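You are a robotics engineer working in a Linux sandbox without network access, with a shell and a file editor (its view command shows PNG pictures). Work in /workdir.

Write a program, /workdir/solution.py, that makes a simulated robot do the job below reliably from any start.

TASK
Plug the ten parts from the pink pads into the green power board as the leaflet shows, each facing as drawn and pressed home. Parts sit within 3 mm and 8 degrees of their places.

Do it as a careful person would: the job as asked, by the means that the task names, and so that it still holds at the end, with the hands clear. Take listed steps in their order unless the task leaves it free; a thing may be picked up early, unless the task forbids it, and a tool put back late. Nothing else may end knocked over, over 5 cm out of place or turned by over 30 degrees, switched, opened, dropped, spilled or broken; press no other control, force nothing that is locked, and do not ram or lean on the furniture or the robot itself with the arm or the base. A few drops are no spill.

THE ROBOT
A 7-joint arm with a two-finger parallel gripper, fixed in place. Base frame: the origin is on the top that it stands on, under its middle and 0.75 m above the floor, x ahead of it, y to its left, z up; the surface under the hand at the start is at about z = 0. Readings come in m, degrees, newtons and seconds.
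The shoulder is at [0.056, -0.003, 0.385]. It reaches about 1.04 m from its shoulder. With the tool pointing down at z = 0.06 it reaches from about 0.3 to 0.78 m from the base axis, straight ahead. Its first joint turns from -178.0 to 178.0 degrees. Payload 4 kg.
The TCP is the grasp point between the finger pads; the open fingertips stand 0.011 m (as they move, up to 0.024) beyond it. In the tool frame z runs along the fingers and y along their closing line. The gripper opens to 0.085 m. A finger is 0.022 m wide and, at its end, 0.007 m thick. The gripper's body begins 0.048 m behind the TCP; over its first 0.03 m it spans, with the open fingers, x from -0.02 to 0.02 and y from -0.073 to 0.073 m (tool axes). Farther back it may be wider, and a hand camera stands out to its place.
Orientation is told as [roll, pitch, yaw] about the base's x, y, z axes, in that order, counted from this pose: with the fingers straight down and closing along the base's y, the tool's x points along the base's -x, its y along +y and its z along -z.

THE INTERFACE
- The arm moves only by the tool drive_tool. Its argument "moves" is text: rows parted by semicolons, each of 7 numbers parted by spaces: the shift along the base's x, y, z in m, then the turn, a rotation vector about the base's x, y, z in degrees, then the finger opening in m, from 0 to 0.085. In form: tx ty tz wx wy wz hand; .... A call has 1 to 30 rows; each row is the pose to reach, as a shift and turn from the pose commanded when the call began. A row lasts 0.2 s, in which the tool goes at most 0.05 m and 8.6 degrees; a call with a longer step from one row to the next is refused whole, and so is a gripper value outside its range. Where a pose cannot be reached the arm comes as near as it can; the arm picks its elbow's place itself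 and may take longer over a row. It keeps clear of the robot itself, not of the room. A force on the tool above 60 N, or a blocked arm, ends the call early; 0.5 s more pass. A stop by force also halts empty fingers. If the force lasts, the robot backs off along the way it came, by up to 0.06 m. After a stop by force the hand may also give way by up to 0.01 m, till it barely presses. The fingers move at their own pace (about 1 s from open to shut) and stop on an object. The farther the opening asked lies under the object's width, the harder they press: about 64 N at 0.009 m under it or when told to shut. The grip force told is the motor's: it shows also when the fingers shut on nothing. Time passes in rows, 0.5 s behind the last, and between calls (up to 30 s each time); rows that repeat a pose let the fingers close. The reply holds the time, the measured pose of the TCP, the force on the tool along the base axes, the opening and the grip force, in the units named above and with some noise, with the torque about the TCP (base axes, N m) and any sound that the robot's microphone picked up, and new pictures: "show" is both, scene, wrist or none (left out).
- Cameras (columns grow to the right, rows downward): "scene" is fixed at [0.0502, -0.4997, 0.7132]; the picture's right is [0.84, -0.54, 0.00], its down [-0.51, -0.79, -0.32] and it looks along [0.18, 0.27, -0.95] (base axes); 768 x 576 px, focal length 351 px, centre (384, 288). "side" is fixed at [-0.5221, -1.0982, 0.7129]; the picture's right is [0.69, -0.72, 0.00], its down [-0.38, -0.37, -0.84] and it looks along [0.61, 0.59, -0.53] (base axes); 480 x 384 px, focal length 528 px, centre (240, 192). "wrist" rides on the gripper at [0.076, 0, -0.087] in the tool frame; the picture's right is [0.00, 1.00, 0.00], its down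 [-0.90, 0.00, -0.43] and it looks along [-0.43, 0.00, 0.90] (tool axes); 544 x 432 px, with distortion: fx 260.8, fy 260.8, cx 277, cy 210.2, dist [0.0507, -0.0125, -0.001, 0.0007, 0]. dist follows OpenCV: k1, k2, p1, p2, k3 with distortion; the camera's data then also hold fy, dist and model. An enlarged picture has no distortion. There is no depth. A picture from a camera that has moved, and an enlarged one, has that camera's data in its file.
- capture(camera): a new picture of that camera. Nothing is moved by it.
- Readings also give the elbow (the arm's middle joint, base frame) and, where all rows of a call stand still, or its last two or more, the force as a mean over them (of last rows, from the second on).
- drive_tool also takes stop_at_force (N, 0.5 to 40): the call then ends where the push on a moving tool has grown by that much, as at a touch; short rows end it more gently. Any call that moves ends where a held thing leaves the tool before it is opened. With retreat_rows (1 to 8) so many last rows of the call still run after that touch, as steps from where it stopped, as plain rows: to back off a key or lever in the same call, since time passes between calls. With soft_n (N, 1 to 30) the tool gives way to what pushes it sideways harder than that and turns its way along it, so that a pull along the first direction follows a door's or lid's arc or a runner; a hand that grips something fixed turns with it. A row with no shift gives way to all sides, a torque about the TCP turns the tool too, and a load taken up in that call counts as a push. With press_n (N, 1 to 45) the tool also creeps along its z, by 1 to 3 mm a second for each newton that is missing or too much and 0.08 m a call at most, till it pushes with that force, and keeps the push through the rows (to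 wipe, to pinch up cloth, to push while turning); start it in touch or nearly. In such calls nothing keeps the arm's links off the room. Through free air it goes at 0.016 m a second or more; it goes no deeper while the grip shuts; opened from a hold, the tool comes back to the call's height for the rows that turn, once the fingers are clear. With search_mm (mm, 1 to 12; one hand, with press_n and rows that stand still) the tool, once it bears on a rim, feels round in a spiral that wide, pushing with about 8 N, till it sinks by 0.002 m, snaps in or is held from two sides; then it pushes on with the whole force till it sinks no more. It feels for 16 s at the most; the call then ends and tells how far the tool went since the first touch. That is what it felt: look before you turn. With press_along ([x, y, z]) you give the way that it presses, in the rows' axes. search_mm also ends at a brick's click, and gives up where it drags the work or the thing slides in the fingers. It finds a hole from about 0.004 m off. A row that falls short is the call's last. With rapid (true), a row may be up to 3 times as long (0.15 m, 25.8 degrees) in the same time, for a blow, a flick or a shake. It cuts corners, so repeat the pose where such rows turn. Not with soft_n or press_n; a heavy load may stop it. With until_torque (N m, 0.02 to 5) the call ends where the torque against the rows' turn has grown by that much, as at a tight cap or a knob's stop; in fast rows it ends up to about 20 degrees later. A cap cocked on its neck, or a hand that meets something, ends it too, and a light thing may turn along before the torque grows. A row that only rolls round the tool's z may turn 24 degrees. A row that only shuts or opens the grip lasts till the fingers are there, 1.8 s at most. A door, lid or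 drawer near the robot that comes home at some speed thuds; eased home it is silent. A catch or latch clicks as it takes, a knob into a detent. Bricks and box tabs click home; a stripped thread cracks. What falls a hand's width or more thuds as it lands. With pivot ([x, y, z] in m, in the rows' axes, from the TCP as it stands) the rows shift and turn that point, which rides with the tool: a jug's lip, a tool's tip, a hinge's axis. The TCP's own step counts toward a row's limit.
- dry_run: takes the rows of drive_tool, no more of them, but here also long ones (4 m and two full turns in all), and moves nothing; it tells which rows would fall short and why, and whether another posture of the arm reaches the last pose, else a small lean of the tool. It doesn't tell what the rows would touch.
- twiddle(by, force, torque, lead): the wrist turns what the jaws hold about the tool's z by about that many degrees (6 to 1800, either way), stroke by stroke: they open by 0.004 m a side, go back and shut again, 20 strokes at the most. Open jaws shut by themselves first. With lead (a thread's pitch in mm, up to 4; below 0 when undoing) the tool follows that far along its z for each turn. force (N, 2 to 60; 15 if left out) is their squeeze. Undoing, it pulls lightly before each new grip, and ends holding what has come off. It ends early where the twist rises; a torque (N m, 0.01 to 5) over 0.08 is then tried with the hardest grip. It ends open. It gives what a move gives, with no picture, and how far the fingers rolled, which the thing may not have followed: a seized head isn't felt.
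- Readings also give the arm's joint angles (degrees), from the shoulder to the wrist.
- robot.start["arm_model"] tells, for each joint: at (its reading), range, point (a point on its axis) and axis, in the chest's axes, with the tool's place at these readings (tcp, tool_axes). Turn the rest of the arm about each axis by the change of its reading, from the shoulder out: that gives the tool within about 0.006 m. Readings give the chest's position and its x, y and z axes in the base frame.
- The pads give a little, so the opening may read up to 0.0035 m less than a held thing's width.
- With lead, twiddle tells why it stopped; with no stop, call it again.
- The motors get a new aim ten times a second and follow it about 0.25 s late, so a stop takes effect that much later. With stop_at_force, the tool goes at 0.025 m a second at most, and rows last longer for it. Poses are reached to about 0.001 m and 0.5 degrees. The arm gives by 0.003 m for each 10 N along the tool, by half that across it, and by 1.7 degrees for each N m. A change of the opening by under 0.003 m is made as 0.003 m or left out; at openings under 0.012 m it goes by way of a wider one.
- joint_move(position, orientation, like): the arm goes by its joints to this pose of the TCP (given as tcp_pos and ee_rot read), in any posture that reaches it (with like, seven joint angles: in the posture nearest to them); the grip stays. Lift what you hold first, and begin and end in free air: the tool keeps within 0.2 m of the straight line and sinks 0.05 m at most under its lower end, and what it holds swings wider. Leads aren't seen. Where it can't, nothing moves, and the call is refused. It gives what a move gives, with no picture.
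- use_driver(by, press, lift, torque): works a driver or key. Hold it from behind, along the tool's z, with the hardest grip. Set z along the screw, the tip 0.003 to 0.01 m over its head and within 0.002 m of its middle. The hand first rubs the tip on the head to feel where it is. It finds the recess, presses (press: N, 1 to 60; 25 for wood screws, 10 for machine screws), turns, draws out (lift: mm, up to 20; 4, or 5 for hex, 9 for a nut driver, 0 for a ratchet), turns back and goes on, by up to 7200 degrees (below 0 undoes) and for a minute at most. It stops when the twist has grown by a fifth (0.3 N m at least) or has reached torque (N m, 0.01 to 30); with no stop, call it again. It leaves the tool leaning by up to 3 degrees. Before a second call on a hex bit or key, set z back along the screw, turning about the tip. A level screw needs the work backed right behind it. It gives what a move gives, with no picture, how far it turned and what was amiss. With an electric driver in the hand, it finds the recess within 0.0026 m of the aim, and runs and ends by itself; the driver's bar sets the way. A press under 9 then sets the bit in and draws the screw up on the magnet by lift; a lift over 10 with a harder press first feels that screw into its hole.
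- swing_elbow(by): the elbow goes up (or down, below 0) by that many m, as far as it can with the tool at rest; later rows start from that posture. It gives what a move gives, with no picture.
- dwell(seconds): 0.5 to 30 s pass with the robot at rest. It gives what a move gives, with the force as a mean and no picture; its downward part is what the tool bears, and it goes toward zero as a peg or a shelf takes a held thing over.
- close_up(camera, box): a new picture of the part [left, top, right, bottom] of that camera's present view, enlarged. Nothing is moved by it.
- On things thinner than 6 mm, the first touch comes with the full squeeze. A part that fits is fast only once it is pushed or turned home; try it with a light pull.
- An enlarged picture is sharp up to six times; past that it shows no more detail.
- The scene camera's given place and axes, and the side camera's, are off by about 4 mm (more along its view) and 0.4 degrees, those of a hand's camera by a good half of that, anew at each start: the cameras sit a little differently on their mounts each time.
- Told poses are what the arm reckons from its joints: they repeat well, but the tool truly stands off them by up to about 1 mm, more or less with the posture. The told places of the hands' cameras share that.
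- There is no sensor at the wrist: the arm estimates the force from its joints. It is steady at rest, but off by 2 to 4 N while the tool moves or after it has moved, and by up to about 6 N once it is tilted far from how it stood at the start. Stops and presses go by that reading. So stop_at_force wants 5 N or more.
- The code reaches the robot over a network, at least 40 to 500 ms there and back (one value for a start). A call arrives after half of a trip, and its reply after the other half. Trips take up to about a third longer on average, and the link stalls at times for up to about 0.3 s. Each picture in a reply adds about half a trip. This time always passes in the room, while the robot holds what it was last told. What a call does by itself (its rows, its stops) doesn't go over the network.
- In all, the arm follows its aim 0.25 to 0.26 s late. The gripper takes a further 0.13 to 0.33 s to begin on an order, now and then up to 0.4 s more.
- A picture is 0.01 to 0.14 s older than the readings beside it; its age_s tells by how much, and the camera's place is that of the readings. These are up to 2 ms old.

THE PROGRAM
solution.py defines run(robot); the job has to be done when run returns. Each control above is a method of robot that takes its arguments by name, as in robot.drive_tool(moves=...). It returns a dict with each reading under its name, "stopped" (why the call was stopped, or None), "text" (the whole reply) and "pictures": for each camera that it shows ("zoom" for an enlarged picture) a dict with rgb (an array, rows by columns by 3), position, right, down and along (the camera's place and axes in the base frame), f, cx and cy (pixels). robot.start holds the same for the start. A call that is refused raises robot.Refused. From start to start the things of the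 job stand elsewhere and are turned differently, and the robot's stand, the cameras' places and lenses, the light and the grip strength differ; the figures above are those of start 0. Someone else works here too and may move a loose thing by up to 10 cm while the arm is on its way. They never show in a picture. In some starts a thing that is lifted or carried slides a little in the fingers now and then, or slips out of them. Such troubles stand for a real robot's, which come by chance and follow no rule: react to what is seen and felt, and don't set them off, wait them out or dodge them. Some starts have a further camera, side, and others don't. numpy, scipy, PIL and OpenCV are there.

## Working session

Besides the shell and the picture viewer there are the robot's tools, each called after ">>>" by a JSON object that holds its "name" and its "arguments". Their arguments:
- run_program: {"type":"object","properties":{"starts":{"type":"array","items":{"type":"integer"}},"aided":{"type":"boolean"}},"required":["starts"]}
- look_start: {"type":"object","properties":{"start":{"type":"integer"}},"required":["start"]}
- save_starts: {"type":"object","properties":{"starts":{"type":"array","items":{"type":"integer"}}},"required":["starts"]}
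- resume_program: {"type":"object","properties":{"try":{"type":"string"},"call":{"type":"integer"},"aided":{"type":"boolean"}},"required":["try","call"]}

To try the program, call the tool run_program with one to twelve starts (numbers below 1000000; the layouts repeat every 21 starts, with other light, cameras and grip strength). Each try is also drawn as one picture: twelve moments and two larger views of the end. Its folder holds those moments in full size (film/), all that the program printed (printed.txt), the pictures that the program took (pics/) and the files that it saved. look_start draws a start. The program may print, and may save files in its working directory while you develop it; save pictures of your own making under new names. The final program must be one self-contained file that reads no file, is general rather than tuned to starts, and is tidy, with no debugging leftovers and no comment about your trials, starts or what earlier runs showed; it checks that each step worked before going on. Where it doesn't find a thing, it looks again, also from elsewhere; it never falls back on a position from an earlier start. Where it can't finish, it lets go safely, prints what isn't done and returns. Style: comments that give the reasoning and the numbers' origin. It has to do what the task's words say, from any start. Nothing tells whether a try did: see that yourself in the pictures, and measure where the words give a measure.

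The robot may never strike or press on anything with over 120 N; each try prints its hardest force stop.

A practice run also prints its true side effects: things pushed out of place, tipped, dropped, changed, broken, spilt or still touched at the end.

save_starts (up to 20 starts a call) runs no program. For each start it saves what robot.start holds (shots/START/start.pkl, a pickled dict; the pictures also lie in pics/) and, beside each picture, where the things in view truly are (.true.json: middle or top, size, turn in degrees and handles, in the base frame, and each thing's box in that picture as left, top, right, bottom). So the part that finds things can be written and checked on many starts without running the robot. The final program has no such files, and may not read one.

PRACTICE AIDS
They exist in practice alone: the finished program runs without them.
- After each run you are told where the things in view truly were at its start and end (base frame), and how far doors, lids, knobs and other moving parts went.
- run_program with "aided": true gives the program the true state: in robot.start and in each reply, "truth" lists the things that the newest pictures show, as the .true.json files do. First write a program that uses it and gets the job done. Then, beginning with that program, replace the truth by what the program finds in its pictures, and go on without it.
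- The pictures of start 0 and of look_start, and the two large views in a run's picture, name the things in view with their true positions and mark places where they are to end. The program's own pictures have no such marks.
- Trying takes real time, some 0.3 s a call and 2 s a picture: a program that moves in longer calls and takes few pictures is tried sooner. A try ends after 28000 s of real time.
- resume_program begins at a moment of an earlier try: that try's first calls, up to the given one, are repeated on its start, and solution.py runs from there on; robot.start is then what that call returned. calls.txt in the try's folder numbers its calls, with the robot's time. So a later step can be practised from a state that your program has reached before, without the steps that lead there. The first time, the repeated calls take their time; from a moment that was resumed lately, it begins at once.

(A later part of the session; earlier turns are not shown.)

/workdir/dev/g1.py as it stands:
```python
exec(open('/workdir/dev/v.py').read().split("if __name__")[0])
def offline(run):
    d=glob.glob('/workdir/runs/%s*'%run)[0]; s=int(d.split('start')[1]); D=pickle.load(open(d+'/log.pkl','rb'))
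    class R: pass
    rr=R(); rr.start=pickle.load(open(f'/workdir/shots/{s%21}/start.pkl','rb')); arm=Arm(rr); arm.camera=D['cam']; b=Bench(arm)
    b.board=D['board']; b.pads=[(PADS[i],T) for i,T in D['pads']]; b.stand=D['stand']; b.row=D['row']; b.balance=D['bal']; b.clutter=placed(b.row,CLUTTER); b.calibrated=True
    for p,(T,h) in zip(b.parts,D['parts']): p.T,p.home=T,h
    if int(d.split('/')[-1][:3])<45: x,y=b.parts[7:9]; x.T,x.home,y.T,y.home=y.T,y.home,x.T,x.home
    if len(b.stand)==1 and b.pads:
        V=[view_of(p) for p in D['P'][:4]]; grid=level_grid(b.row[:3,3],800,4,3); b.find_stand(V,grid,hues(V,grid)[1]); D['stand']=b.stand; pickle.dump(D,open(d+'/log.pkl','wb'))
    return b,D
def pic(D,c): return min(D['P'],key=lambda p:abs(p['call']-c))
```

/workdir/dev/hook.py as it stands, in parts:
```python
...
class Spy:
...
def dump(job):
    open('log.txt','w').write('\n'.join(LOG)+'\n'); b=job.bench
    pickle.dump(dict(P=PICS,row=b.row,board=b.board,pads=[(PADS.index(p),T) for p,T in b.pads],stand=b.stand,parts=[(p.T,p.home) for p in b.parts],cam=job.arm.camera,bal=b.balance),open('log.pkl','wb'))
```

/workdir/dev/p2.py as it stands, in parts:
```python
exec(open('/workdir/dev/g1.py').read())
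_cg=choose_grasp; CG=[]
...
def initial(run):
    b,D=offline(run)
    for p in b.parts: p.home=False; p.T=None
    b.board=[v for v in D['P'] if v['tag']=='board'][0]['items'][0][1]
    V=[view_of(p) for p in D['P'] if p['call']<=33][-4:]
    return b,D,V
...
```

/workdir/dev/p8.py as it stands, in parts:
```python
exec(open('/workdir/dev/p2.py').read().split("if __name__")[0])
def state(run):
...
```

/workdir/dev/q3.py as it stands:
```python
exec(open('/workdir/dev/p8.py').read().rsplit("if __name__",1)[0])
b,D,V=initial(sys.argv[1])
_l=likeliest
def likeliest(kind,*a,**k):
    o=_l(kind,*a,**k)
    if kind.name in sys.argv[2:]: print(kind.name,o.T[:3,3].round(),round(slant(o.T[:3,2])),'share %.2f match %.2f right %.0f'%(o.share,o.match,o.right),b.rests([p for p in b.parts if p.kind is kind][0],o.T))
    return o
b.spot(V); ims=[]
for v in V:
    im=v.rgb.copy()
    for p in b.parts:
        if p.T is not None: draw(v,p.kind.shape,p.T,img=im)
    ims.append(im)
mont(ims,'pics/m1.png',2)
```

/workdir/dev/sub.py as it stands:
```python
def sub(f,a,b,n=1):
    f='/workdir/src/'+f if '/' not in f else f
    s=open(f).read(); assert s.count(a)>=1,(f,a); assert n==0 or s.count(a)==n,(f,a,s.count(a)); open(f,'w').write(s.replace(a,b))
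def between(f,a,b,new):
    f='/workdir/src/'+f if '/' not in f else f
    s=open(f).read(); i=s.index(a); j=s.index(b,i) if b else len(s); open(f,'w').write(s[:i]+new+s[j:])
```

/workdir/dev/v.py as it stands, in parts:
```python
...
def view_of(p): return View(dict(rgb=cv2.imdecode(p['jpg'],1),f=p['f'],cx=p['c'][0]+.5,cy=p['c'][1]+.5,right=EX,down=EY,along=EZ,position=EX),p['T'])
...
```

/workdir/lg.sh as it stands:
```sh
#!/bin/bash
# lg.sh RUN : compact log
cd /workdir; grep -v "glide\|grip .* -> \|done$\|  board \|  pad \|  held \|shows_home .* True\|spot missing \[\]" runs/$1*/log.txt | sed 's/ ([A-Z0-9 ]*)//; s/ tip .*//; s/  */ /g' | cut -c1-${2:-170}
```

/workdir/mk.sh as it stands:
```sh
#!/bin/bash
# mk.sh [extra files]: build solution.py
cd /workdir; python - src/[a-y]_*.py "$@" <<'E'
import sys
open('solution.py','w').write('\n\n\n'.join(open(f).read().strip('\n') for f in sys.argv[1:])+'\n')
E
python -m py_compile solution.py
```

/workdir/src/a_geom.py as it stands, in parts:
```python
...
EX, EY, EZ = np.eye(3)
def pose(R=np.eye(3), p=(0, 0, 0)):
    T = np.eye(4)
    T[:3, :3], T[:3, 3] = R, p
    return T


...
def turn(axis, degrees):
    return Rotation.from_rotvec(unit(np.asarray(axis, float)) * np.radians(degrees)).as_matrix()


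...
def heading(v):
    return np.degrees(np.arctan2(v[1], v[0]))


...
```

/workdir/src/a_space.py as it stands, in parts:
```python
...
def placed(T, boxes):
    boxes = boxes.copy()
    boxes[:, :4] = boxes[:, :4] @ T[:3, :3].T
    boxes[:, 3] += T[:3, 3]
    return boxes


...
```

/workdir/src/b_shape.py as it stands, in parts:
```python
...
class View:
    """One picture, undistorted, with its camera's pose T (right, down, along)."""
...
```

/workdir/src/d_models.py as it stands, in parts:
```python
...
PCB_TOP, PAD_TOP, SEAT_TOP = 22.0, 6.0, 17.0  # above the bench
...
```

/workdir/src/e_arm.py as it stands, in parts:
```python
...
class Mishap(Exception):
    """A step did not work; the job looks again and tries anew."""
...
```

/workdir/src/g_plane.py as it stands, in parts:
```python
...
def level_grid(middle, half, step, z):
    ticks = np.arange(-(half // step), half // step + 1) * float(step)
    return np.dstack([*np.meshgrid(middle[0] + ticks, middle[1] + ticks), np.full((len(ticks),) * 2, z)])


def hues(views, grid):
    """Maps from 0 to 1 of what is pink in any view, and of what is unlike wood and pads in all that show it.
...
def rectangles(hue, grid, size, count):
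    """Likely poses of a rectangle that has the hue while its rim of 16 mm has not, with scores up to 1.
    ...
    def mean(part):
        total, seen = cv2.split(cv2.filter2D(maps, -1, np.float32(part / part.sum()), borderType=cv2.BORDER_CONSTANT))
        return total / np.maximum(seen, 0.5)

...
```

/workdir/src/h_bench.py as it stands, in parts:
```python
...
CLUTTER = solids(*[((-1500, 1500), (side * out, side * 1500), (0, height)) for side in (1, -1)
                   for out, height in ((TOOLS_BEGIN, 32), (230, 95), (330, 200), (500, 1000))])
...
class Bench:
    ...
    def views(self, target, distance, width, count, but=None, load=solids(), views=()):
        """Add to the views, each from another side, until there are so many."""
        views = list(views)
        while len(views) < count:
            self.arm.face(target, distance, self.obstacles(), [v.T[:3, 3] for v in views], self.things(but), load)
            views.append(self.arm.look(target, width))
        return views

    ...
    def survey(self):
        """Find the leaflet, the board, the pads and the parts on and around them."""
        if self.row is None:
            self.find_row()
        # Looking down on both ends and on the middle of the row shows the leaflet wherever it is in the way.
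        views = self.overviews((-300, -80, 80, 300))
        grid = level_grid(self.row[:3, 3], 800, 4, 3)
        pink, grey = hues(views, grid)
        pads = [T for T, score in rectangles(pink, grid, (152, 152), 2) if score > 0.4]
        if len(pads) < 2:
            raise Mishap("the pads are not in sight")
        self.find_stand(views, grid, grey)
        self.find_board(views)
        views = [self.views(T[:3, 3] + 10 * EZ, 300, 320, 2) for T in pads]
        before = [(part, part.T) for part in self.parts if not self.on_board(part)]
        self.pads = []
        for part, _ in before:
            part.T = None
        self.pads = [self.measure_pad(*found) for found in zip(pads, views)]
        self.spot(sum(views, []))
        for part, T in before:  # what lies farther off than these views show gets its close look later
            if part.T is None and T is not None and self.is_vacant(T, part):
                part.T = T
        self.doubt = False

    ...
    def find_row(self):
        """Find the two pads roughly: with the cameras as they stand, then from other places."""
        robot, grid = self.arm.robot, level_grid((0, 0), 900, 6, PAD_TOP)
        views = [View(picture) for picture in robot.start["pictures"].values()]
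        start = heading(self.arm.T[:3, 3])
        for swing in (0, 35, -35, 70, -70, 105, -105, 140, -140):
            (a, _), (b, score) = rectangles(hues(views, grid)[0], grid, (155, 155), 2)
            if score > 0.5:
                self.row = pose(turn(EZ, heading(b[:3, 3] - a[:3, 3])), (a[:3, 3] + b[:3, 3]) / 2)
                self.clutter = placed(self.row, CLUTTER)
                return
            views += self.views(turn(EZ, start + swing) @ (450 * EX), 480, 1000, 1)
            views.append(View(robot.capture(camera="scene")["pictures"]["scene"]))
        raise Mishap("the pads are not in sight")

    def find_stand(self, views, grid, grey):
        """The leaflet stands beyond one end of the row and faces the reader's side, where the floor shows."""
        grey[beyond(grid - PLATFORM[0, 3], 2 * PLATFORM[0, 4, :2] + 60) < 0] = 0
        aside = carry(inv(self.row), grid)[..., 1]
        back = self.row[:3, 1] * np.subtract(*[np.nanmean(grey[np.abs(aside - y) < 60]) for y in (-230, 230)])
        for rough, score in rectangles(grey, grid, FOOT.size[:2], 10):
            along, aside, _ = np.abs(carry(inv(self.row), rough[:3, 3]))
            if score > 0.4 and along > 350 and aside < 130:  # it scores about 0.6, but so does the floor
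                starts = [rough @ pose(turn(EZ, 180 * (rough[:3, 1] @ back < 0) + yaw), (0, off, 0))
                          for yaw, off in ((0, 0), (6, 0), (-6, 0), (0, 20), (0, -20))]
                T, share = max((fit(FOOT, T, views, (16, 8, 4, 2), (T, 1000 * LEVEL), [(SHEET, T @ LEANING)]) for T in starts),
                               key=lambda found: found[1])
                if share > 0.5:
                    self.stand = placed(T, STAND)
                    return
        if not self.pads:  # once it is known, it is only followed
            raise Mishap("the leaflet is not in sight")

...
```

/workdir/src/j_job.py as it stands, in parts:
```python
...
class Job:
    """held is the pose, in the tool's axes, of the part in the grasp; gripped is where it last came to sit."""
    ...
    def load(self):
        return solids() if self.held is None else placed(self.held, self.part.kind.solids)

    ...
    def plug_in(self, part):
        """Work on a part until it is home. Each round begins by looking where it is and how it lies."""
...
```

View /workdir/pics/m1.png

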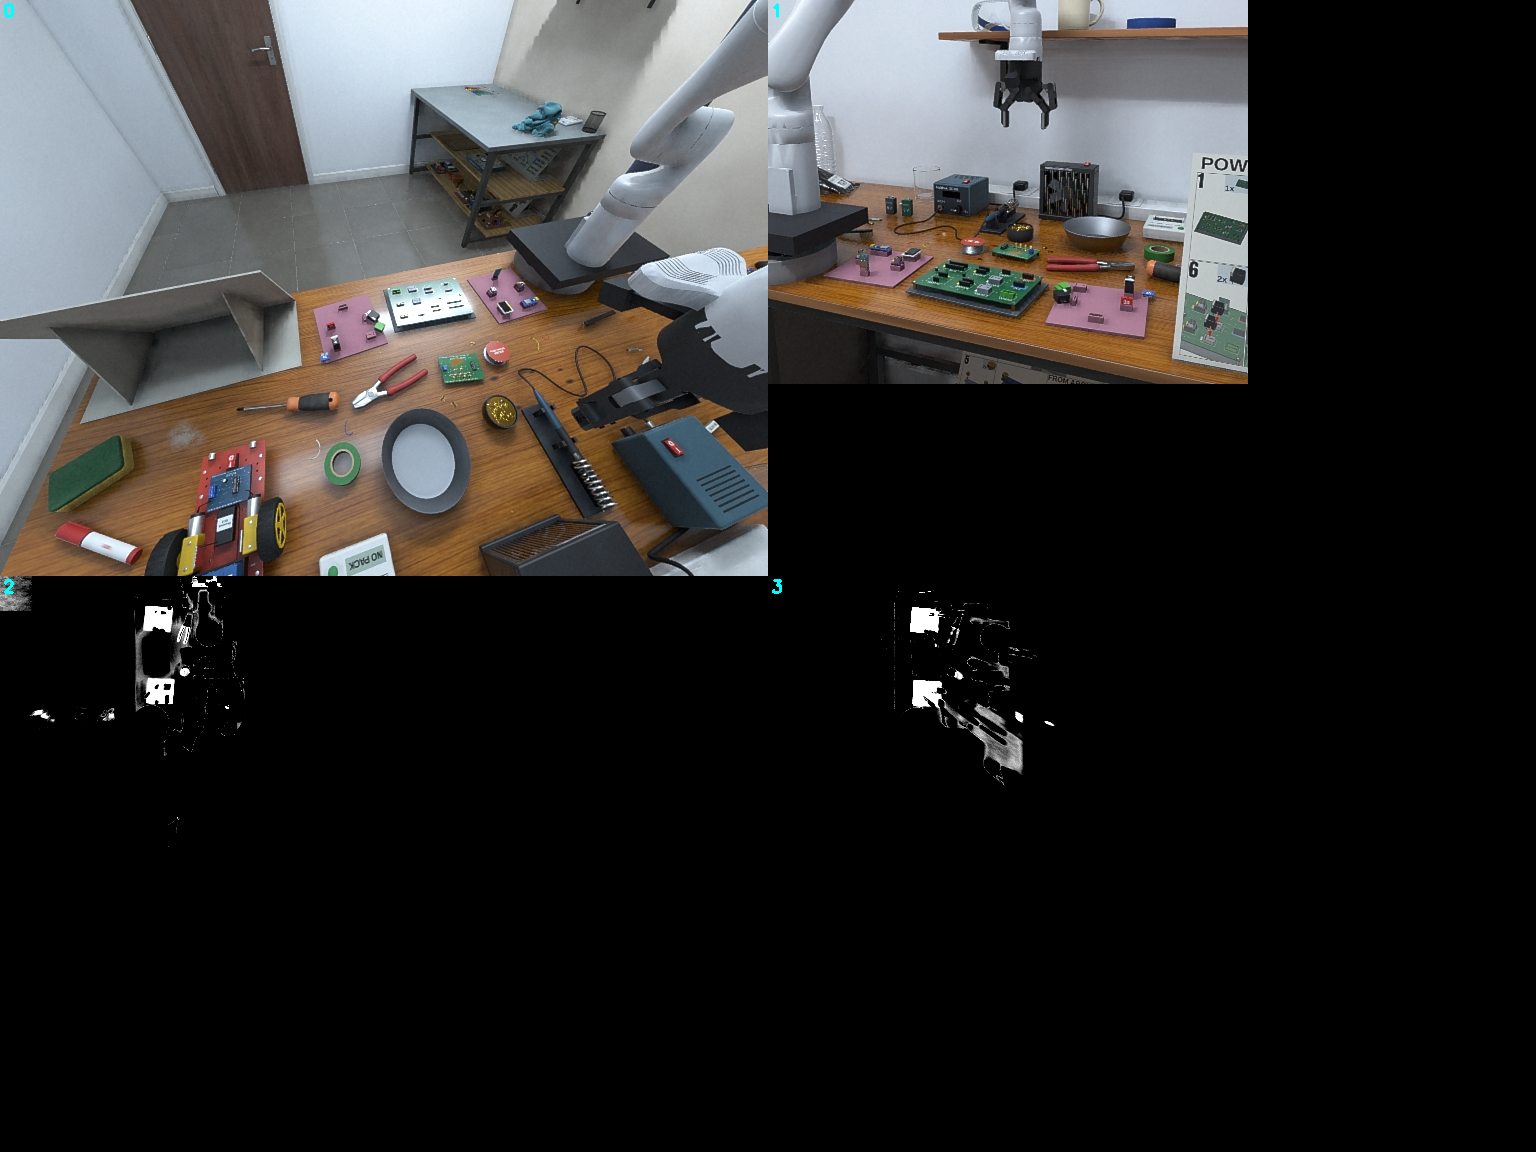

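```bash
cd /workdir && python - <<'EOF'
exec(open('dev/sub.py').read())
s=open('src/g_plane.py').read().rstrip('\n')+'''


def find_pads(views, grid):
    """The two pads, or fewer. Glare makes some wood look pink in each view, so if need be each counts by itself."""
    found = []
    for some in [views] + [[view] for view in reversed(views)]:
        for T, score in rectangles(hues(some, grid)[0], grid, (153, 153), 2):
            # A pad scores about 0.7, other things up to 0.35; the board lies between the pads.
            if score > 0.5 and all(np.linalg.norm(T - other) > 200 for other in found):
                found.append(T)
        if len(found) > 1:
            break
    return found[:2]
'''
open('src/g_plane.py','w').write(s)
sub('h_bench.py','''        pink, grey = hues(views, grid)
        pads = [T for T, score in rectangles(pink, grid, (152, 152), 2) if score > 0.4]
        if len(pads) < 2:
            raise Mishap("the pads are not in sight")
        self.find_stand(views, grid, grey)
''','''        pads = find_pads(views, grid)
        if len(pads) < 2:
            raise Mishap("the pads are not in sight")
        self.find_stand(views, grid)
''')
sub('h_bench.py','''    def find_stand(self, views, grid, grey):
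        """The leaflet stands beyond one end of the row and faces the reader's side, where the floor shows."""
''','''    def find_stand(self, views, grid):
        """The leaflet stands beyond one end of the row and faces the reader's side, where the floor shows."""
        grey = hues(views, grid)[1]
''')
between('h_bench.py','            (a, _), (b, score) = rectangles','''        raise Mishap("the pads are not in sight")

    def find_stand''','''            pads = [T[:3, 3] for T in find_pads(views, grid)]
            if len(pads) == 2:
                self.row = pose(turn(EZ, heading(pads[1] - pads[0])), np.mean(pads, axis=0))
                self.clutter = placed(self.row, CLUTTER)
                return
            with contextlib.suppress(Mishap):
                views += self.views(turn(EZ, start + swing) @ (450 * EX), 480, 1000, 1)
            views.append(View(robot.capture(camera="scene")["pictures"]["scene"]))
''')
sub('dev/g1.py','b.find_stand(V,grid,hues(V,grid)[1])','b.find_stand(V,grid)')
sub('dev/p2.py',"""    b.board=[v for v in D['P'] if v['tag']=='board'][0]['items'][0][1]
    V=[view_of(p) for p in D['P'] if p['call']<=33][-4:]""","""    b.board=([v['items'][0][1] for v in D['P'] if v['tag']=='board']+[b.board])[0]
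    n=int([l for l in open(glob.glob('/workdir/runs/%s*'%run)[0]+'/log.txt') if 'spot' in l][0][1:].split(']')[0])
    V=[view_of(p) for p in D['P'] if p['call']<=n][-4:]""")
EOF
cat > dev/q5.py <<'EOF'
exec(open('/workdir/dev/g1.py').read())
def vw(f):
    j=json.load(open(f[:-3]+'json')); j['rgb']=cv2.imread(f)[...,::-1]; return View(j)
grid=level_grid((0,0),900,6,PAD_TOP); out=[]
for d in sorted(glob.glob('runs/04[25]*'))+sorted(glob.glob('shots/*')):
    V=[vw(f) for f in sorted(glob.glob(d+'/pics/000_*.png')) if os.path.exists(f[:-3]+'json')]
    P=find_pads(V,grid); out.append('%s:%d/%s'%(d[-3:],len(P),'' if len(P)<2 else '%.0f'%np.linalg.norm((P[0]-P[1])[:3,3])))
print(' '.join(out))
EOF
python dev/q5.py & python dev/q3.py 045_start229 "blue fuse"; wait
```

```text
blue fuse [  47. -596.   15.] 2 share 0.50 match -0.92 right -245 True
blue fuse [  47. -596.   15.] 2 share 0.50 match -0.92 right -245 True
blue fuse [  -1. -578.   10.] 89 share 0.55 match 0.69 right 444 True
213:2/432 214:2/427 215:2/420 216:2/426 218:2/444 219:2/432 220:2/427 221:2/438 222:2/433 223:2/420 224:2/426 225:2/439 227:2/432 229:2/414 230:2/428 240:2/438 s/0:2/432 s/1:2/429 /10:2/438 /11:2/432 /12:2/433 /13:2/426 /14:2/432 /15:2/439 /16:2/396 /17:2/438 /18:2/408 /19:2/414 s/2:2/426 /20:2/439 /21:2/432 /22:2/424 /23:2/427 /24:2/438 /25:2/433 /26:2/414 /27:2/438 /28:2/429 /29:2/444 s/3:2/432 /30:2/438 /31:2/432 /32:2/438 /33:2/438 /34:2/426 /35:2/426 /36:2/432 /37:2/408 /38:2/438 /39:2/420 s/4:2/434 s/5:2/420 s/6:2/439 s/7:2/429 s/8:2/438 s/9:2/438
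```

```bash
cd /workdir && cat > dev/r3.py <<'EOF'
def run(robot):
    t=time.time(); job=Job(Spy(robot)); b=job.bench
    try:
        b.survey()
        for p in b.parts[5:]: job.plug_in(p)
    except Exception: print(traceback.format_exc()[-600:])
    dump(job); print([int(p.home) for p in b.parts],round(time.time()-t))
EOF
./mk.sh dev/hook.py dev/r3.py
```

```text
(no output)
```

>>> {"name": "run_program", "arguments": {"starts": [236,238,228,244]}}

```text
start 236: the program ran to its end; ended at 1257 s after 618 calls; force stops 0; side effects: none; picture: runs/046_start236/film.png
truly, at the start (base frame, m): power board middle [0.07, -0.418, 0.016], turned -91.0 degrees; controller module middle [0.099, -0.175, 0.018], turned -93.0 degrees; display module middle [0.09, -0.249, 0.018], turned -3.0 degrees; driver module middle [0.045, -0.162, 0.022], turned -3.0 degrees; driver module middle [0.034, -0.246, 0.022], turned -93.0 degrees; radio module middle [-0.012, -0.201, 0.03], turned -93.0 degrees; relay middle [-0.001, -0.66, 0.014], turned -131.0 degrees; relay middle [0.103, -0.668, 0.025], turned 0.0 degrees; red blade fuse middle [0.049, -0.668, 0.02], turned -90.0 degrees; blue blade fuse middle [0.065, -0.7, 0.008], turned 73.0 degrees; terminal plug middle [0.01, -0.564, 0.013], turned 86.0 degrees; relay pad middle [0.053, -0.626, 0.009], turned -90.0 degrees; pliers middle [0.208, -0.583, 0.008], turned -73.0 degrees; pin header offcut middle [0.176, -0.361, 0.001], turned -110.0 degrees; lamp circuit board middle [0.225, -0.42, 0.011], turned -99.0 degrees; module pad middle [0.045, -0.205, 0.011], turned -93.0 degrees
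truly, at the end (base frame, m): power board middle [0.07, -0.419, 0.016], turned -91.0 degrees; controller module middle [0.099, -0.175, 0.018], turned -93.0 degrees; display module middle [0.09, -0.249, 0.018], turned -3.0 degrees; driver module middle [0.045, -0.162, 0.022], turned -3.0 degrees; driver module middle [0.034, -0.246, 0.022], turned -93.0 degrees; radio module middle [-0.012, -0.201, 0.03], turned -93.0 degrees; relay middle [0.072, -0.453, 0.039], turned -91.0 degrees; relay middle [0.03, -0.452, 0.039], turned -91.0 degrees; red blade fuse middle [0.111, -0.497, 0.034], turned 89.0 degrees; blue blade fuse middle [0.065, -0.7, 0.008], turned 73.0 degrees; terminal plug middle [0.029, -0.496, 0.035], turned -90.0 degrees; relay pad middle [0.053, -0.626, 0.009], turned -90.0 degrees; pliers middle [0.208, -0.583, 0.008], turned -73.0 degrees; lamp circuit board middle [0.225, -0.42, 0.011], turned -99.0 degrees; solder reel middle [0.215, -0.325, 0.011], turned -90.0 degrees; module pad middle [0.045, -0.205, 0.011], turned -93.0 degrees
truly, parts that move: brass wool slides from 0 (shut) to 12 (open) mm: -0 at the start, -0 to -0 on the way, -0 at the end; caster ball turns from 0 (shut) to 360 (open) degrees: 0 at the start, 0 to 0 on the way, 0 at the end
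no clear way for the arm; looking again
no clear way for the arm; looking again
no clear way for the arm; looking again
no clear way for the arm; looking again
no clear way for the arm; looking again
no clear way for the arm; looking again
no clear way for the arm; looking again
no clear way for the arm; looking again
no clear way for the arm; looking again
no clear way for the arm; looking again
no clear way for the arm; looking again
no clear way for the arm; looking again
[0, 0, 0, 0, 0, 1, 1, 1, 0, 1] 1916

start 238: the program ran to its end; ended at 1169 s after 520 calls; force stops 1, the hardest at 70 N; side effects: none; picture: runs/046_start238/film.png
truly, at the start (base frame, m): power board middle [0.337, -0.287, 0.016], turned -48.0 degrees; controller module middle [0.197, -0.06, 0.018], turned -45.0 degrees; display module middle [0.25, -0.143, 0.015], turned -138.0 degrees; driver module middle [0.153, -0.092, 0.022], turned 45.0 degrees; driver module middle [0.284, -0.111, 0.014], turned 46.0 degrees; radio module middle [0.144, -0.16, 0.03], turned -45.0 degrees; relay middle [0.534, -0.341, 0.011], turned 94.0 degrees; relay middle [0.553, -0.418, 0.025], turned 45.0 degrees; red blade fuse middle [0.515, -0.457, 0.02], turned -45.0 degrees; blue blade fuse middle [0.612, -0.427, 0.002], turned -57.0 degrees; terminal plug middle [0.424, -0.455, 0.013], turned 164.0 degrees; pliers middle [0.559, -0.265, 0.008], turned -28.0 degrees; lamp circuit board middle [0.456, -0.138, 0.011], turned -54.0 degrees; pin header offcut middle [0.534, -0.147, 0.001], turned -15.0 degrees; pin header offcut middle [0.533, -0.123, 0.001], turned 55.0 degrees; pin header offcut middle [0.38, -0.13, 0.001], turned -65.0 degrees
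truly, at the end (base frame, m): power board middle [0.337, -0.287, 0.016], turned -48.0 degrees; controller module middle [0.197, -0.06, 0.018], turned -45.0 degrees; display module middle [0.25, -0.143, 0.015], turned -138.0 degrees; driver module middle [0.153, -0.092, 0.022], turned 45.0 degrees; driver module middle [0.284, -0.111, 0.014], turned 46.0 degrees; radio module middle [0.144, -0.16, 0.03], turned -45.0 degrees; relay middle [0.361, -0.311, 0.039], turned -48.0 degrees; relay middle [0.331, -0.339, 0.039], turned -47.0 degrees; red blade fuse middle [0.421, -0.317, 0.034], turned -47.0 degrees; blue blade fuse middle [0.612, -0.427, 0.002], turned -57.0 degrees; terminal plug middle [0.36, -0.372, 0.035], turned -47.0 degrees; relay pad middle [0.489, -0.425, 0.009], turned -45.0 degrees; pliers middle [0.559, -0.265, 0.008], turned -28.0 degrees; lamp circuit board middle [0.456, -0.138, 0.011], turned -54.0 degrees; solder reel middle [0.382, -0.078, 0.011], turned -45.0 degrees; module pad middle [0.184, -0.12, 0.011], turned -45.0 degrees
truly, parts that move: brass wool slides from 0 (shut) to 12 (open) mm: -0 at the start, -0 to -0 on the way, -0 at the end; soldering station switch turns from -10 (shut) to 10 (open) degrees: -10 at the start, -10 to -10 on the way, -10 at the end; rover switch turns from -10 (shut) to 10 (open) degrees: -10 at the start, -10 to -10 on the way, -10 at the end; fume extractor switch turns from -10 (shut) to 10 (open) degrees: -10 at the start, -10 to -10 on the way, -10 at the end; extractor rotor turns from 0 (shut) to 360 (open) degrees: 0 at the start, 0 to 0 on the way, 0 at the end; right drive wheel turns from 0 (shut) to 360 (open) degrees: 0 at the start, 0 to 0 on the way, 0 at the end
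no clear way for the arm; looking again
the arm did not get through: the force on the tool passed its limit at 70 N (the readings are from after the stop); the commanded pose is now the measured one; looking again
the fingers find no room at the blue fuse (15 A); looking again
the fingers find no room at the blue fuse (15 A)
no clear way for the arm; looking again
the part slipped out of the fingers; looking again
the part slipped out of the fingers; looking again
[0, 0, 0, 0, 0, 1, 1, 1, 0, 1] 1538

start 228: the program ran to its end; ended at 937 s after 497 calls; force stops 0; side effects: none; picture: runs/046_start228/film.png
truly, at the start (base frame, m): power board middle [0.032, -0.408, 0.016], turned -177.0 degrees; controller module middle [0.1, -0.19, 0.018], turned -92.0 degrees; display module middle [0.093, -0.265, 0.018], turned -2.0 degrees; driver module middle [0.046, -0.179, 0.022], turned -2.0 degrees; driver module middle [0.037, -0.263, 0.022], turned -92.0 degrees; radio module middle [-0.01, -0.219, 0.03], turned -92.0 degrees; relay middle [0.07, -0.557, 0.009], turned -179.0 degrees; relay middle [0.112, -0.686, 0.025], turned -2.0 degrees; red blade fuse middle [0.058, -0.684, 0.02], turned -92.0 degrees; blue blade fuse middle [0.003, -0.673, 0.008], turned -50.0 degrees; terminal plug middle [0.009, -0.707, 0.013], turned 169.0 degrees; relay pad middle [0.064, -0.642, 0.009], turned -92.0 degrees; pliers middle [0.208, -0.583, 0.008], turned -73.0 degrees; lamp circuit board middle [0.225, -0.42, 0.011], turned -99.0 degrees; pin header offcut middle [0.176, -0.361, 0.001], turned -110.0 degrees; pin header offcut middle [0.273, -0.481, 0.001], turned -60.0 degrees
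truly, at the end (base frame, m): power board middle [0.032, -0.408, 0.016], turned -177.0 degrees; controller module middle [0.1, -0.19, 0.018], turned -92.0 degrees; display module middle [0.093, -0.265, 0.018], turned -2.0 degrees; driver module middle [0.046, -0.179, 0.022], turned -2.0 degrees; driver module middle [0.037, -0.263, 0.022], turned -92.0 degrees; radio module middle [-0.01, -0.219, 0.03], turned -92.0 degrees; relay middle [-0.001, -0.412, 0.039], turned -177.0 degrees; relay middle [-0.004, -0.37, 0.039], turned -176.0 degrees; red blade fuse middle [-0.043, -0.454, 0.034], turned -177.0 degrees; blue blade fuse middle [-0.045, -0.416, 0.034], turned 3.0 degrees; terminal plug middle [-0.048, -0.372, 0.035], turned -176.0 degrees; module pad middle [0.047, -0.221, 0.011], turned -92.0 degrees; solder reel middle [0.215, -0.325, 0.011], turned -90.0 degrees; lamp circuit board middle [0.225, -0.42, 0.011], turned -99.0 degrees; relay pad middle [0.064, -0.642, 0.009], turned -92.0 degrees; pliers middle [0.208, -0.583, 0.008], turned -73.0 degrees
truly, parts that move: rover switch turns from -10 (shut) to 10 (open) degrees: -10 at the start, -10 to -10 on the way, -10 at the end; caster ball turns from 0 (shut) to 360 (open) degrees: 0 at the start, 0 to 0 on the way, 0 at the end
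the part slipped out of the fingers; looking again
[0, 0, 0, 0, 0, 1, 1, 1, 1, 1] 1334

start 244: the program ran to its end; ended at 1124 s after 641 calls; force stops 0; side effects: none; picture: runs/046_start244/film.png
truly, at the start (base frame, m): power board middle [0.062, -0.433, 0.016], turned -86.0 degrees; controller module middle [0.081, -0.184, 0.018], turned -85.0 degrees; display module middle [0.084, -0.259, 0.018], turned 5.0 degrees; driver module middle [0.027, -0.179, 0.022], turned 5.0 degrees; driver module middle [0.028, -0.264, 0.022], turned -85.0 degrees; radio module middle [-0.024, -0.226, 0.03], turned -85.0 degrees; relay middle [0.129, -0.64, 0.013], turned 142.0 degrees; relay middle [0.095, -0.687, 0.025], turned 0.0 degrees; red blade fuse middle [0.041, -0.687, 0.02], turned -90.0 degrees; blue blade fuse middle [0.003, -0.723, 0.007], turned -3.0 degrees; terminal plug middle [0.129, -0.727, 0.008], turned 8.0 degrees; relay pad middle [0.045, -0.645, 0.009], turned -90.0 degrees; module pad middle [0.032, -0.221, 0.011], turned -85.0 degrees; lamp circuit board middle [0.225, -0.42, 0.011], turned -99.0 degrees; pliers middle [0.208, -0.583, 0.008], turned -73.0 degrees; solder reel middle [0.215, -0.325, 0.011], turned -90.0 degrees
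truly, at the end (base frame, m): power board middle [0.063, -0.433, 0.016], turned -86.0 degrees; controller module middle [0.081, -0.184, 0.018], turned -85.0 degrees; display module middle [0.084, -0.259, 0.018], turned 5.0 degrees; driver module middle [0.027, -0.179, 0.022], turned 5.0 degrees; driver module middle [0.028, -0.264, 0.022], turned -85.0 degrees; radio module middle [-0.024, -0.226, 0.03], turned -85.0 degrees; relay middle [0.067, -0.467, 0.039], turned -86.0 degrees; relay middle [0.025, -0.47, 0.039], turned -86.0 degrees; red blade fuse middle [0.111, -0.508, 0.034], turned 94.0 degrees; blue blade fuse middle [0.073, -0.511, 0.034], turned 94.0 degrees; terminal plug middle [0.029, -0.514, 0.035], turned -86.0 degrees; relay pad middle [0.045, -0.645, 0.009], turned -90.0 degrees; pliers middle [0.208, -0.583, 0.008], turned -73.0 degrees; lamp circuit board middle [0.225, -0.42, 0.011], turned -99.0 degrees; solder reel middle [0.215, -0.325, 0.011], turned -90.0 degrees; module pad middle [0.032, -0.221, 0.011], turned -85.0 degrees
truly, parts that move: brass wool slides from 0 (shut) to 12 (open) mm: -0 at the start, -0 to -0 on the way, -0 at the end; rover switch turns from -10 (shut) to 10 (open) degrees: -10 at the start, -10 to -10 on the way, -10 at the end; caster ball turns from 0 (shut) to 360 (open) degrees: 0 at the start, 0 to 0 on the way, 0 at the end; fume extractor switch turns from -10 (shut) to 10 (open) degrees: -10 at the start, -10 to -10 on the way, -10 at the end; right drive wheel turns from 0 (shut) to 360 (open) degrees: 0 at the start, 0 to 0 on the way, 0 at the end
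no clear way for the arm; looking again
no clear way for the arm; looking again
the part slipped out of the fingers; looking again
[0, 0, 0, 0, 0, 1, 1, 1, 1, 1] 1572
```

```bash
cd /workdir; for s in 238 228; do echo == $s; ./lg.sh 046_start$s 150 | grep -v "\] board\|recovered\|spot missing"; done
```

```text
== 238
[38] inspect relay True 0.36/0.72 [552.5,-417.7,16.1]
[39] PLAN relay at [552.5,-417.7,16.1] tilt0 dir 1s w15.0 bite11.0 ax1 lean 0/0 camdn
[40] !! travel Mishap no clear way for the arm
[40] !! pick Mishap no clear way for the arm
[72] inspect relay True 0.75/0.76 [526.4,-341.0,12.4]
[73] PLAN relay at [526.4,-341.0,12.4] tilt99 TWO>90 17s w32.0 bite6.1 ax2 lean 10/4 camup
[96] inspect relay True 0.86/0.79 [532.6,-380.2,12.1]
[97] PLAN relay at [532.6,-380.2,12.1] tilt92 dir 1s w21.7 bite6.1 ax0 lean 42/50 camup
[135] PUSH relay (0.2,-0.1)7.9@1 6.8@4 5.9@7 5.5@11 5.0@16 3.7@18 3.5@22 3.1@26 (0.1,-0.5)-0.9@24 (0.1,-0.3)-1.0@2 SNAP
[145] inspect relay True 0.37/0.71 [552.6,-417.7,16.1]
[146] PLAN relay at [552.6,-417.7,16.1] tilt0 dir 1s w15.0 bite11.0 ax1 lean 0/0 camdn
[165] !! travel Mishap the arm did not get through: the force on the tool passed its limit at 70 N (the readings are from after the stop); the command
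[165] !! insert Mishap the arm did not get through: the force on the tool passed its limit at 70 N (the readings are from after the stop); the command
[211] inspect relay True 0.35/0.72 [503.5,-409.5,13.2]
[212] PLAN relay at [503.5,-409.5,13.2] tilt0 dir 1s w15.0 bite11.0 ax1 lean 0/0 camdn
[247] PUSH relay (0.3,0.2)8.3@2 6.9@6 6.1@10 5.4@14 4.4@16 3.6@19 (0.4,-0.1)0.1@16 (0.3,-0.0)0.1@1 SNAP
[257] inspect red fuse True 0.82/0.75 [515.9,-458.1,15.3]
[258] PLAN red fuse at [515.9,-458.1,15.3] tilt1 dir 1s w19.1 bite7.2 ax0 lean 26/25 camup
[292] PUSH red fuse (0.3,0.5)7.1@1 5.8@7 5.4@8 4.9@12 4.7@15 4.5@19 3.2@23 2.9@29 (1.1,-0.1)-1.1@24 (1.1,-0.1)-1.1@-1 SNAP
[302] inspect blue fuse True 0.72/0.89 [614.0,-425.0,1.4]
[303] PLAN NOROOM blue fuse [614.0,-425.0,1.4] 1s
[303] !! shove Lost the fingers find no room at the blue fuse
[337] inspect blue fuse True 0.62/0.83 [615.1,-425.7,0.8]
[338] PLAN NOROOM blue fuse [615.1,-425.7,0.8] 1s
[338] !! shove Lost the fingers find no room at the blue fuse
[338] !! travel Mishap no clear way for the arm
[338] !! inspect Mishap no clear way for the arm
[370] inspect terminal plug True 0.80/0.81 [424.6,-459.9,11.7]
[371] PLAN terminal plug at [424.6,-459.9,11.7] tilt90 TWO>90 12s w22.0 bite6.0 ax2 lean 1/0 camdn
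[383] !! travel Slipped the part slipped out of the fingers
[383] !! put_down Slipped the part slipped out of the fingers
[416] inspect terminal plug True 0.68/0.85 [484.5,-421.0,12.6]
[417] PLAN terminal plug at [484.5,-421.0,12.6] tilt90 dir 1s w20.8 bite6.0 ax0 lean 50/40 camdn
[437] !! travel Slipped the part slipped out of the fingers
[437] !! insert Slipped the part slipped out of the fingers
[473] inspect terminal plug True 0.71/0.85 [461.3,-435.9,12.5]
[474] PLAN terminal plug at [461.3,-435.9,12.5] tilt90 dir 15s w20.8 bite4.2 ax0 lean 45/45 camdn
[515] PUSH terminal plug (0.4,-0.5)7.3@1 6.6@3 6.2@8 5.7@12 5.4@18 5.4@21 3.5@22 (0.4,-0.6)0.0@20 (0.4,-0.5)-0.0@1 SNAP
== 228
[40] inspect relay True 0.79/0.76 [69.5,-564.1,10.2]
[41] PLAN relay at [69.5,-564.1,10.2] tilt98 dir 9s w21.7 bite6.7 ax0 lean 48/50 camdn
[80] PUSH relay (-0.1,-0.5)8.3@3 7.0@6 6.8@9 6.2@12 4.8@14 4.4@18 (0.0,-0.5)0.2@17 (-0.0,-0.4)0.2@1 SNAP
[94] inspect relay True 0.48/0.79 [111.7,-685.5,16.4]
[95] PLAN relay at [111.7,-685.5,16.4] tilt1 dir 1s w15.0 bite10.5 ax1 lean 4/5 camup
[132] PUSH relay (0.1,-0.2)7.4@1 7.0@5 5.9@10 5.6@14 5.2@19 4.8@23 3.9@27 3.1@33 2.8@36 (0.3,-0.2)-1.2@34 (0.3,-0.2)-1.2@2 SNAP
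[144] inspect red fuse True 0.71/0.74 [57.9,-683.6,17.0]
[145] PLAN red fuse at [57.9,-683.6,17.0] tilt0 dir 1s w19.1 bite8.1 ax0 lean 25/25 camup
[177] PUSH red fuse (0.2,-0.0)6.7@2 5.9@4 4.9@8 4.4@12 3.3@15 2.6@18 (0.6,0.1)-0.6@17 (0.6,0.1)-0.6@0 SNAP
[189] inspect blue fuse True 0.79/0.86 [4.7,-670.8,8.4]
[190] PLAN NOROOM blue fuse [4.7,-670.8,8.4] 1s
[207] inspect blue fuse True 0.72/0.86 [1.3,-669.9,7.5]
[208] PLAN NOROOM blue fuse [1.3,-669.9,7.5] 1s
[221] inspect blue fuse True 0.73/0.83 [7.0,-667.9,8.3]
[222] PLAN NOROOM blue fuse [7.0,-667.9,8.3] 1s
[239] inspect blue fuse True 0.67/0.85 [7.0,-667.7,7.7]
[240] PLAN NOROOM blue fuse [7.0,-667.7,7.7] 1s
[257] inspect blue fuse True 0.69/0.86 [6.6,-668.0,7.7]
[258] PLAN NOROOM blue fuse [6.6,-668.0,7.7] 1s
[273] inspect blue fuse True 0.79/0.86 [5.9,-667.5,8.4]
[274] PLAN NOROOM blue fuse [5.9,-667.5,8.4] 1s
[290] inspect blue fuse True 0.67/0.85 [6.4,-668.1,7.8]
[291] PLAN NOROOM blue fuse [6.4,-668.1,7.8] 1s
[306] inspect blue fuse True 0.77/0.86 [6.0,-667.4,8.1]
[307] PLAN NOROOM blue fuse [6.0,-667.4,8.1] 1s
[323] inspect blue fuse True 0.69/0.85 [5.1,-668.5,7.7]
[324] PLAN NOROOM blue fuse [5.1,-668.5,7.7] 1s
[339] inspect blue fuse True 0.72/0.85 [-3.5,-663.5,8.0]
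[340] PLAN blue fuse at [-3.5,-663.5,8.0] tilt87 TWO>86 13s w19.1 bite3.6 ax0 lean 2/1 camdn
[352] !! travel Slipped the part slipped out of the fingers
[352] !! put_down Slipped the part slipped out of the fingers
[384] inspect blue fuse True 0.74/0.89 [77.2,-646.7,8.2]
[385] PLAN blue fuse at [77.2,-646.7,8.2] tilt87 SEAT 10s w19.1 bite2.8 ax0 lean 32/55 camup
[403] watch pad 0.64 [-0.3,-0.1,-0.7]
[406] watch pad 0.68 [-0.5,0.2,-0.9]
[420] inspect blue fuse True 0.46/0.79 [60.9,-598.9,16.8]
[421] PLAN blue fuse at [60.9,-598.9,16.8] tilt0 dir 1s w19.1 bite9.3 ax0 lean 0/0 camdn
[449] PUSH blue fuse (-0.0,-0.1)6.8@2 5.8@5 5.1@10 4.7@14 3.1@17 (-0.1,-0.0)-0.4@14 (-0.1,-0.0)-0.4@0 SNAP
[459] inspect terminal plug True 0.74/0.78 [7.3,-710.3,12.5]
[460] PLAN terminal plug at [7.3,-710.3,12.5] tilt90 dir 1s w20.8 bite6.3 ax0 lean 55/35 camdn
[492] PUSH terminal plug (0.2,-0.1)7.4@1 6.4@5 6.0@9 5.6@12 3.9@14 3.6@19 (0.4,0.2)-0.1@17 (0.4,0.2)-0.1@0 SNAP
```

```bash
cd /workdir && for s in 236 244; do echo == $s; ./lg.sh 046_start$s 150 | grep -v "\] board\|recovered\|spot missing" | head -48; done
```

```text
== 236
[38] inspect relay True 0.79/0.77 [4.8,-665.3,13.8]
[39] PLAN relay at [4.8,-665.3,13.8] tilt91 dir 10s w21.7 bite4.8 ax0 lean 51/40 camdn
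[78] PUSH relay (-0.1,-0.1)8.2@2 7.7@6 6.6@10 6.1@15 5.8@19 5.5@23 4.6@26 4.2@29 4.0@32 3.4@37 (0.4,0.2)-0.2@37 (0.4,0.4)-0.3@3 SNAP
[88] inspect relay True 0.53/0.87 [103.0,-668.1,16.6]
[89] PLAN relay at [103.0,-668.1,16.6] tilt1 dir 1s w15.0 bite11.0 ax1 lean 1/0 camup
[125] PUSH relay (-0.1,0.1)7.8@1 7.1@4 6.1@7 5.7@11 5.2@15 4.0@17 3.3@21 (-0.1,-0.3)-0.1@21 (-0.1,-0.3)-0.1@1 SNAP
[135] inspect red fuse True 0.85/0.75 [48.9,-668.0,16.7]
[136] PLAN red fuse at [48.9,-668.0,16.7] tilt0 dir 1s w19.1 bite9.3 ax0 lean 0/0 camup
[176] PUSH red fuse (0.4,-0.3)6.4@1 6.0@4 4.9@9 4.4@12 4.5@17 4.5@21 4.1@26 4.0@30 (0.8,-0.2)-1.4@24 (0.9,-0.2)-1.4@1 SNAP
[185] inspect blue fuse True 0.79/0.86 [62.4,-699.1,8.1]
[186] PLAN NOROOM blue fuse [62.4,-699.1,8.1] 1s
[187] !! travel Mishap no clear way for the arm
[187] !! shove Mishap no clear way for the arm
[220] inspect blue fuse True 0.75/0.89 [62.3,-699.0,7.9]
[221] PLAN NOROOM blue fuse [62.3,-699.0,7.9] 1s
[222] !! travel Mishap no clear way for the arm
[222] !! shove Mishap no clear way for the arm
[253] inspect blue fuse True 0.75/0.89 [62.1,-698.8,8.0]
[254] PLAN NOROOM blue fuse [62.1,-698.8,8.0] 1s
[255] !! travel Mishap no clear way for the arm
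[255] !! shove Mishap no clear way for the arm
[286] inspect blue fuse True 0.75/0.89 [62.4,-699.0,7.8]
[287] PLAN NOROOM blue fuse [62.4,-699.0,7.8] 1s
[288] !! travel Mishap no clear way for the arm
[288] !! shove Mishap no clear way for the arm
[319] inspect blue fuse True 0.75/0.89 [62.1,-698.9,7.9]
[320] PLAN NOROOM blue fuse [62.1,-698.9,7.9] 1s
[321] !! travel Mishap no clear way for the arm
[321] !! shove Mishap no clear way for the arm
[352] inspect blue fuse True 0.74/0.89 [62.3,-699.0,7.9]
[353] PLAN NOROOM blue fuse [62.3,-699.0,7.9] 1s
[354] !! travel Mishap no clear way for the arm
[354] !! shove Mishap no clear way for the arm
[385] inspect blue fuse True 0.76/0.90 [62.2,-698.9,7.7]
[386] PLAN NOROOM blue fuse [62.2,-698.9,7.7] 1s
[387] !! travel Mishap no clear way for the arm
[387] !! shove Mishap no clear way for the arm
[418] inspect blue fuse True 0.74/0.89 [62.3,-698.9,8.0]
[419] PLAN NOROOM blue fuse [62.3,-698.9,8.0] 1s
[420] !! travel Mishap no clear way for the arm
[420] !! shove Mishap no clear way for the arm
[451] inspect blue fuse True 0.74/0.89 [62.3,-698.9,7.5]
[452] PLAN NOROOM blue fuse [62.3,-698.9,7.5] 1s
[453] !! travel Mishap no clear way for the arm
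[453] !! shove Mishap no clear way for the arm
[484] inspect blue fuse True 0.74/0.89 [62.3,-698.9,7.9]
[485] PLAN NOROOM blue fuse [62.3,-698.9,7.9] 1s
[486] !! travel Mishap no clear way for the arm
== 244
[38] inspect relay True 0.73/0.76 [124.7,-646.4,14.1]
[39] PLAN relay at [124.7,-646.4,14.1] tilt100 TWO>90 24s w32.0 bite6.1 ax2 lean 13/6 camup
[61] inspect relay True 0.56/0.81 [-19.4,-597.5,13.9]
[62] PLAN relay at [-19.4,-597.5,13.9] tilt91 dir 1s w21.7 bite6.7 ax0 lean 41/50 camup
[94] PUSH relay (0.2,0.3)9.9@4 9.6@8 9.3@12 8.0@15 8.0@1 no 15
[113] PUSH relay (-0.0,-0.1)7.8@2 7.0@5 6.2@9 5.8@14 5.5@18 4.2@21 3.9@24 3.6@29 (-0.1,-0.8)-0.7@26 (-0.1,-0.7)-0.7@6 SNAP
[123] inspect relay True 0.43/0.74 [95.7,-686.7,16.3]
[124] PLAN relay at [95.7,-686.7,16.3] tilt1 dir 1s w15.0 bite11.0 ax1 lean 9/10 camdn
[125] !! travel Mishap no clear way for the arm
[125] !! pick Mishap no clear way for the arm
[154] inspect relay True 0.50/0.80 [95.3,-686.6,17.0]
[155] PLAN relay at [95.3,-686.6,17.0] tilt0 dir 1s w15.0 bite10.5 ax1 lean 5/5 camdn
[197] PUSH relay (-0.2,-0.2)8.0@2 6.8@4 6.1@9 5.7@12 4.5@15 4.1@19 3.5@23 (-0.2,-0.3)-0.0@20 (-0.1,-0.3)-0.0@2 SNAP
[207] inspect red fuse True 0.83/0.74 [41.2,-686.8,16.7]
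[208] PLAN red fuse at [41.2,-686.8,16.7] tilt0 dir 1s w19.1 bite7.5 ax0 lean 30/30 camup
[209] !! travel Mishap no clear way for the arm
[209] !! pick Mishap no clear way for the arm
[240] inspect red fuse True 0.85/0.74 [41.4,-687.0,16.5]
[241] PLAN red fuse at [41.4,-687.0,16.5] tilt0 dir 1s w19.1 bite7.5 ax0 lean 30/30 camup
[263] !! travel Slipped the part slipped out of the fingers
[263] !! insert Slipped the part slipped out of the fingers
[295] inspect red fuse False 0.34/0.33 [183.0,-549.6,-3.9]
[304] inspect red fuse True 0.74/0.84 [45.4,-384.2,30.2]
[304] PLAN red fuse at [45.4,-384.2,30.2] tilt116 TWO>86 16s w19.1 bite5.3 ax0 lean 16/14 camup
[334] inspect red fuse True 0.88/0.87 [103.7,-644.5,8.0]
[335] PLAN red fuse at [103.7,-644.5,8.0] tilt87 SEAT 14s w19.1 bite2.5 ax0 lean 47/40 camup
[356] watch pad 0.67 [0.3,-0.1,-1.1]
[359] watch pad 0.66 [0.3,0.2,-0.9]
[374] inspect red fuse True 0.82/0.74 [41.3,-686.6,17.0]
[375] PLAN red fuse at [41.3,-686.6,17.0] tilt1 dir 1s w19.1 bite7.5 ax0 lean 29/30 camup
[421] PUSH red fuse (0.1,0.2)6.9@4 5.8@7 5.5@10 5.2@13 4.8@17 4.7@23 4.7@27 4.4@31 2.6@31 (1.0,0.5)-1.3@29 (0.9,0.5)-1.3@2 SNAP
[430] inspect blue fuse True 0.81/0.86 [3.5,-721.0,6.1]
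[431] PLAN blue fuse at [3.5,-721.0,6.1] tilt107 TWO>86 15s w19.1 bite4.1 ax0 lean 23/44 camdn
[459] inspect blue fuse True 0.67/0.86 [-0.9,-599.3,8.2]
[460] PLAN blue fuse at [-0.9,-599.3,8.2] tilt87 TWO>86 11s w19.1 bite3.6 ax0 lean 2/1 camup
[480] inspect blue fuse True 0.77/0.83 [69.2,-649.6,8.0]
[481] PLAN blue fuse at [69.2,-649.6,8.0] tilt88 SEAT 12s w19.1 bite2.4 ax0 lean 48/40 camup
[499] watch pad 0.75 [-0.1,0.1,-0.9]
[502] watch pad 0.73 [-0.2,0.4,-1.1]
[519] inspect blue fuse True 0.43/0.75 [40.9,-603.4,16.3]
[520] PLAN blue fuse at [40.9,-603.4,16.3] tilt1 dir 1s w19.1 bite9.0 ax0 lean 1/0 camup
[559] PUSH blue fuse (0.1,-0.5)6.4@2 5.7@4 4.9@8 4.4@12 4.4@17 4.2@20 3.8@26 3.8@30 3.7@34 3.5@38 (0.5,-0.5)-2.2@33 (0.5,-0.5)-2.2@1 SNAP
[569] inspect terminal plug True 0.70/0.85 [129.3,-722.6,8.7]
[570] PLAN terminal plug at [129.3,-722.6,8.7] tilt98 TWO>90 20s w20.8 bite6.5 ax0 lean 12/20 camdn
[597] inspect terminal plug True 0.75/0.79 [101.0,-645.5,12.4]
[598] PLAN terminal plug at [101.0,-645.5,12.4] tilt90 dir 1s w20.8 bite6.0 ax0 lean 50/40 camup
[636] PUSH terminal plug (-0.1,0.1)6.9@1 6.3@5 5.3@9 5.2@13 5.0@17 4.7@21 2.5@21 2.5@26 (0.6,-0.4)-0.8@26 (0.5,-0.3)-0.9@2 SNAP
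```

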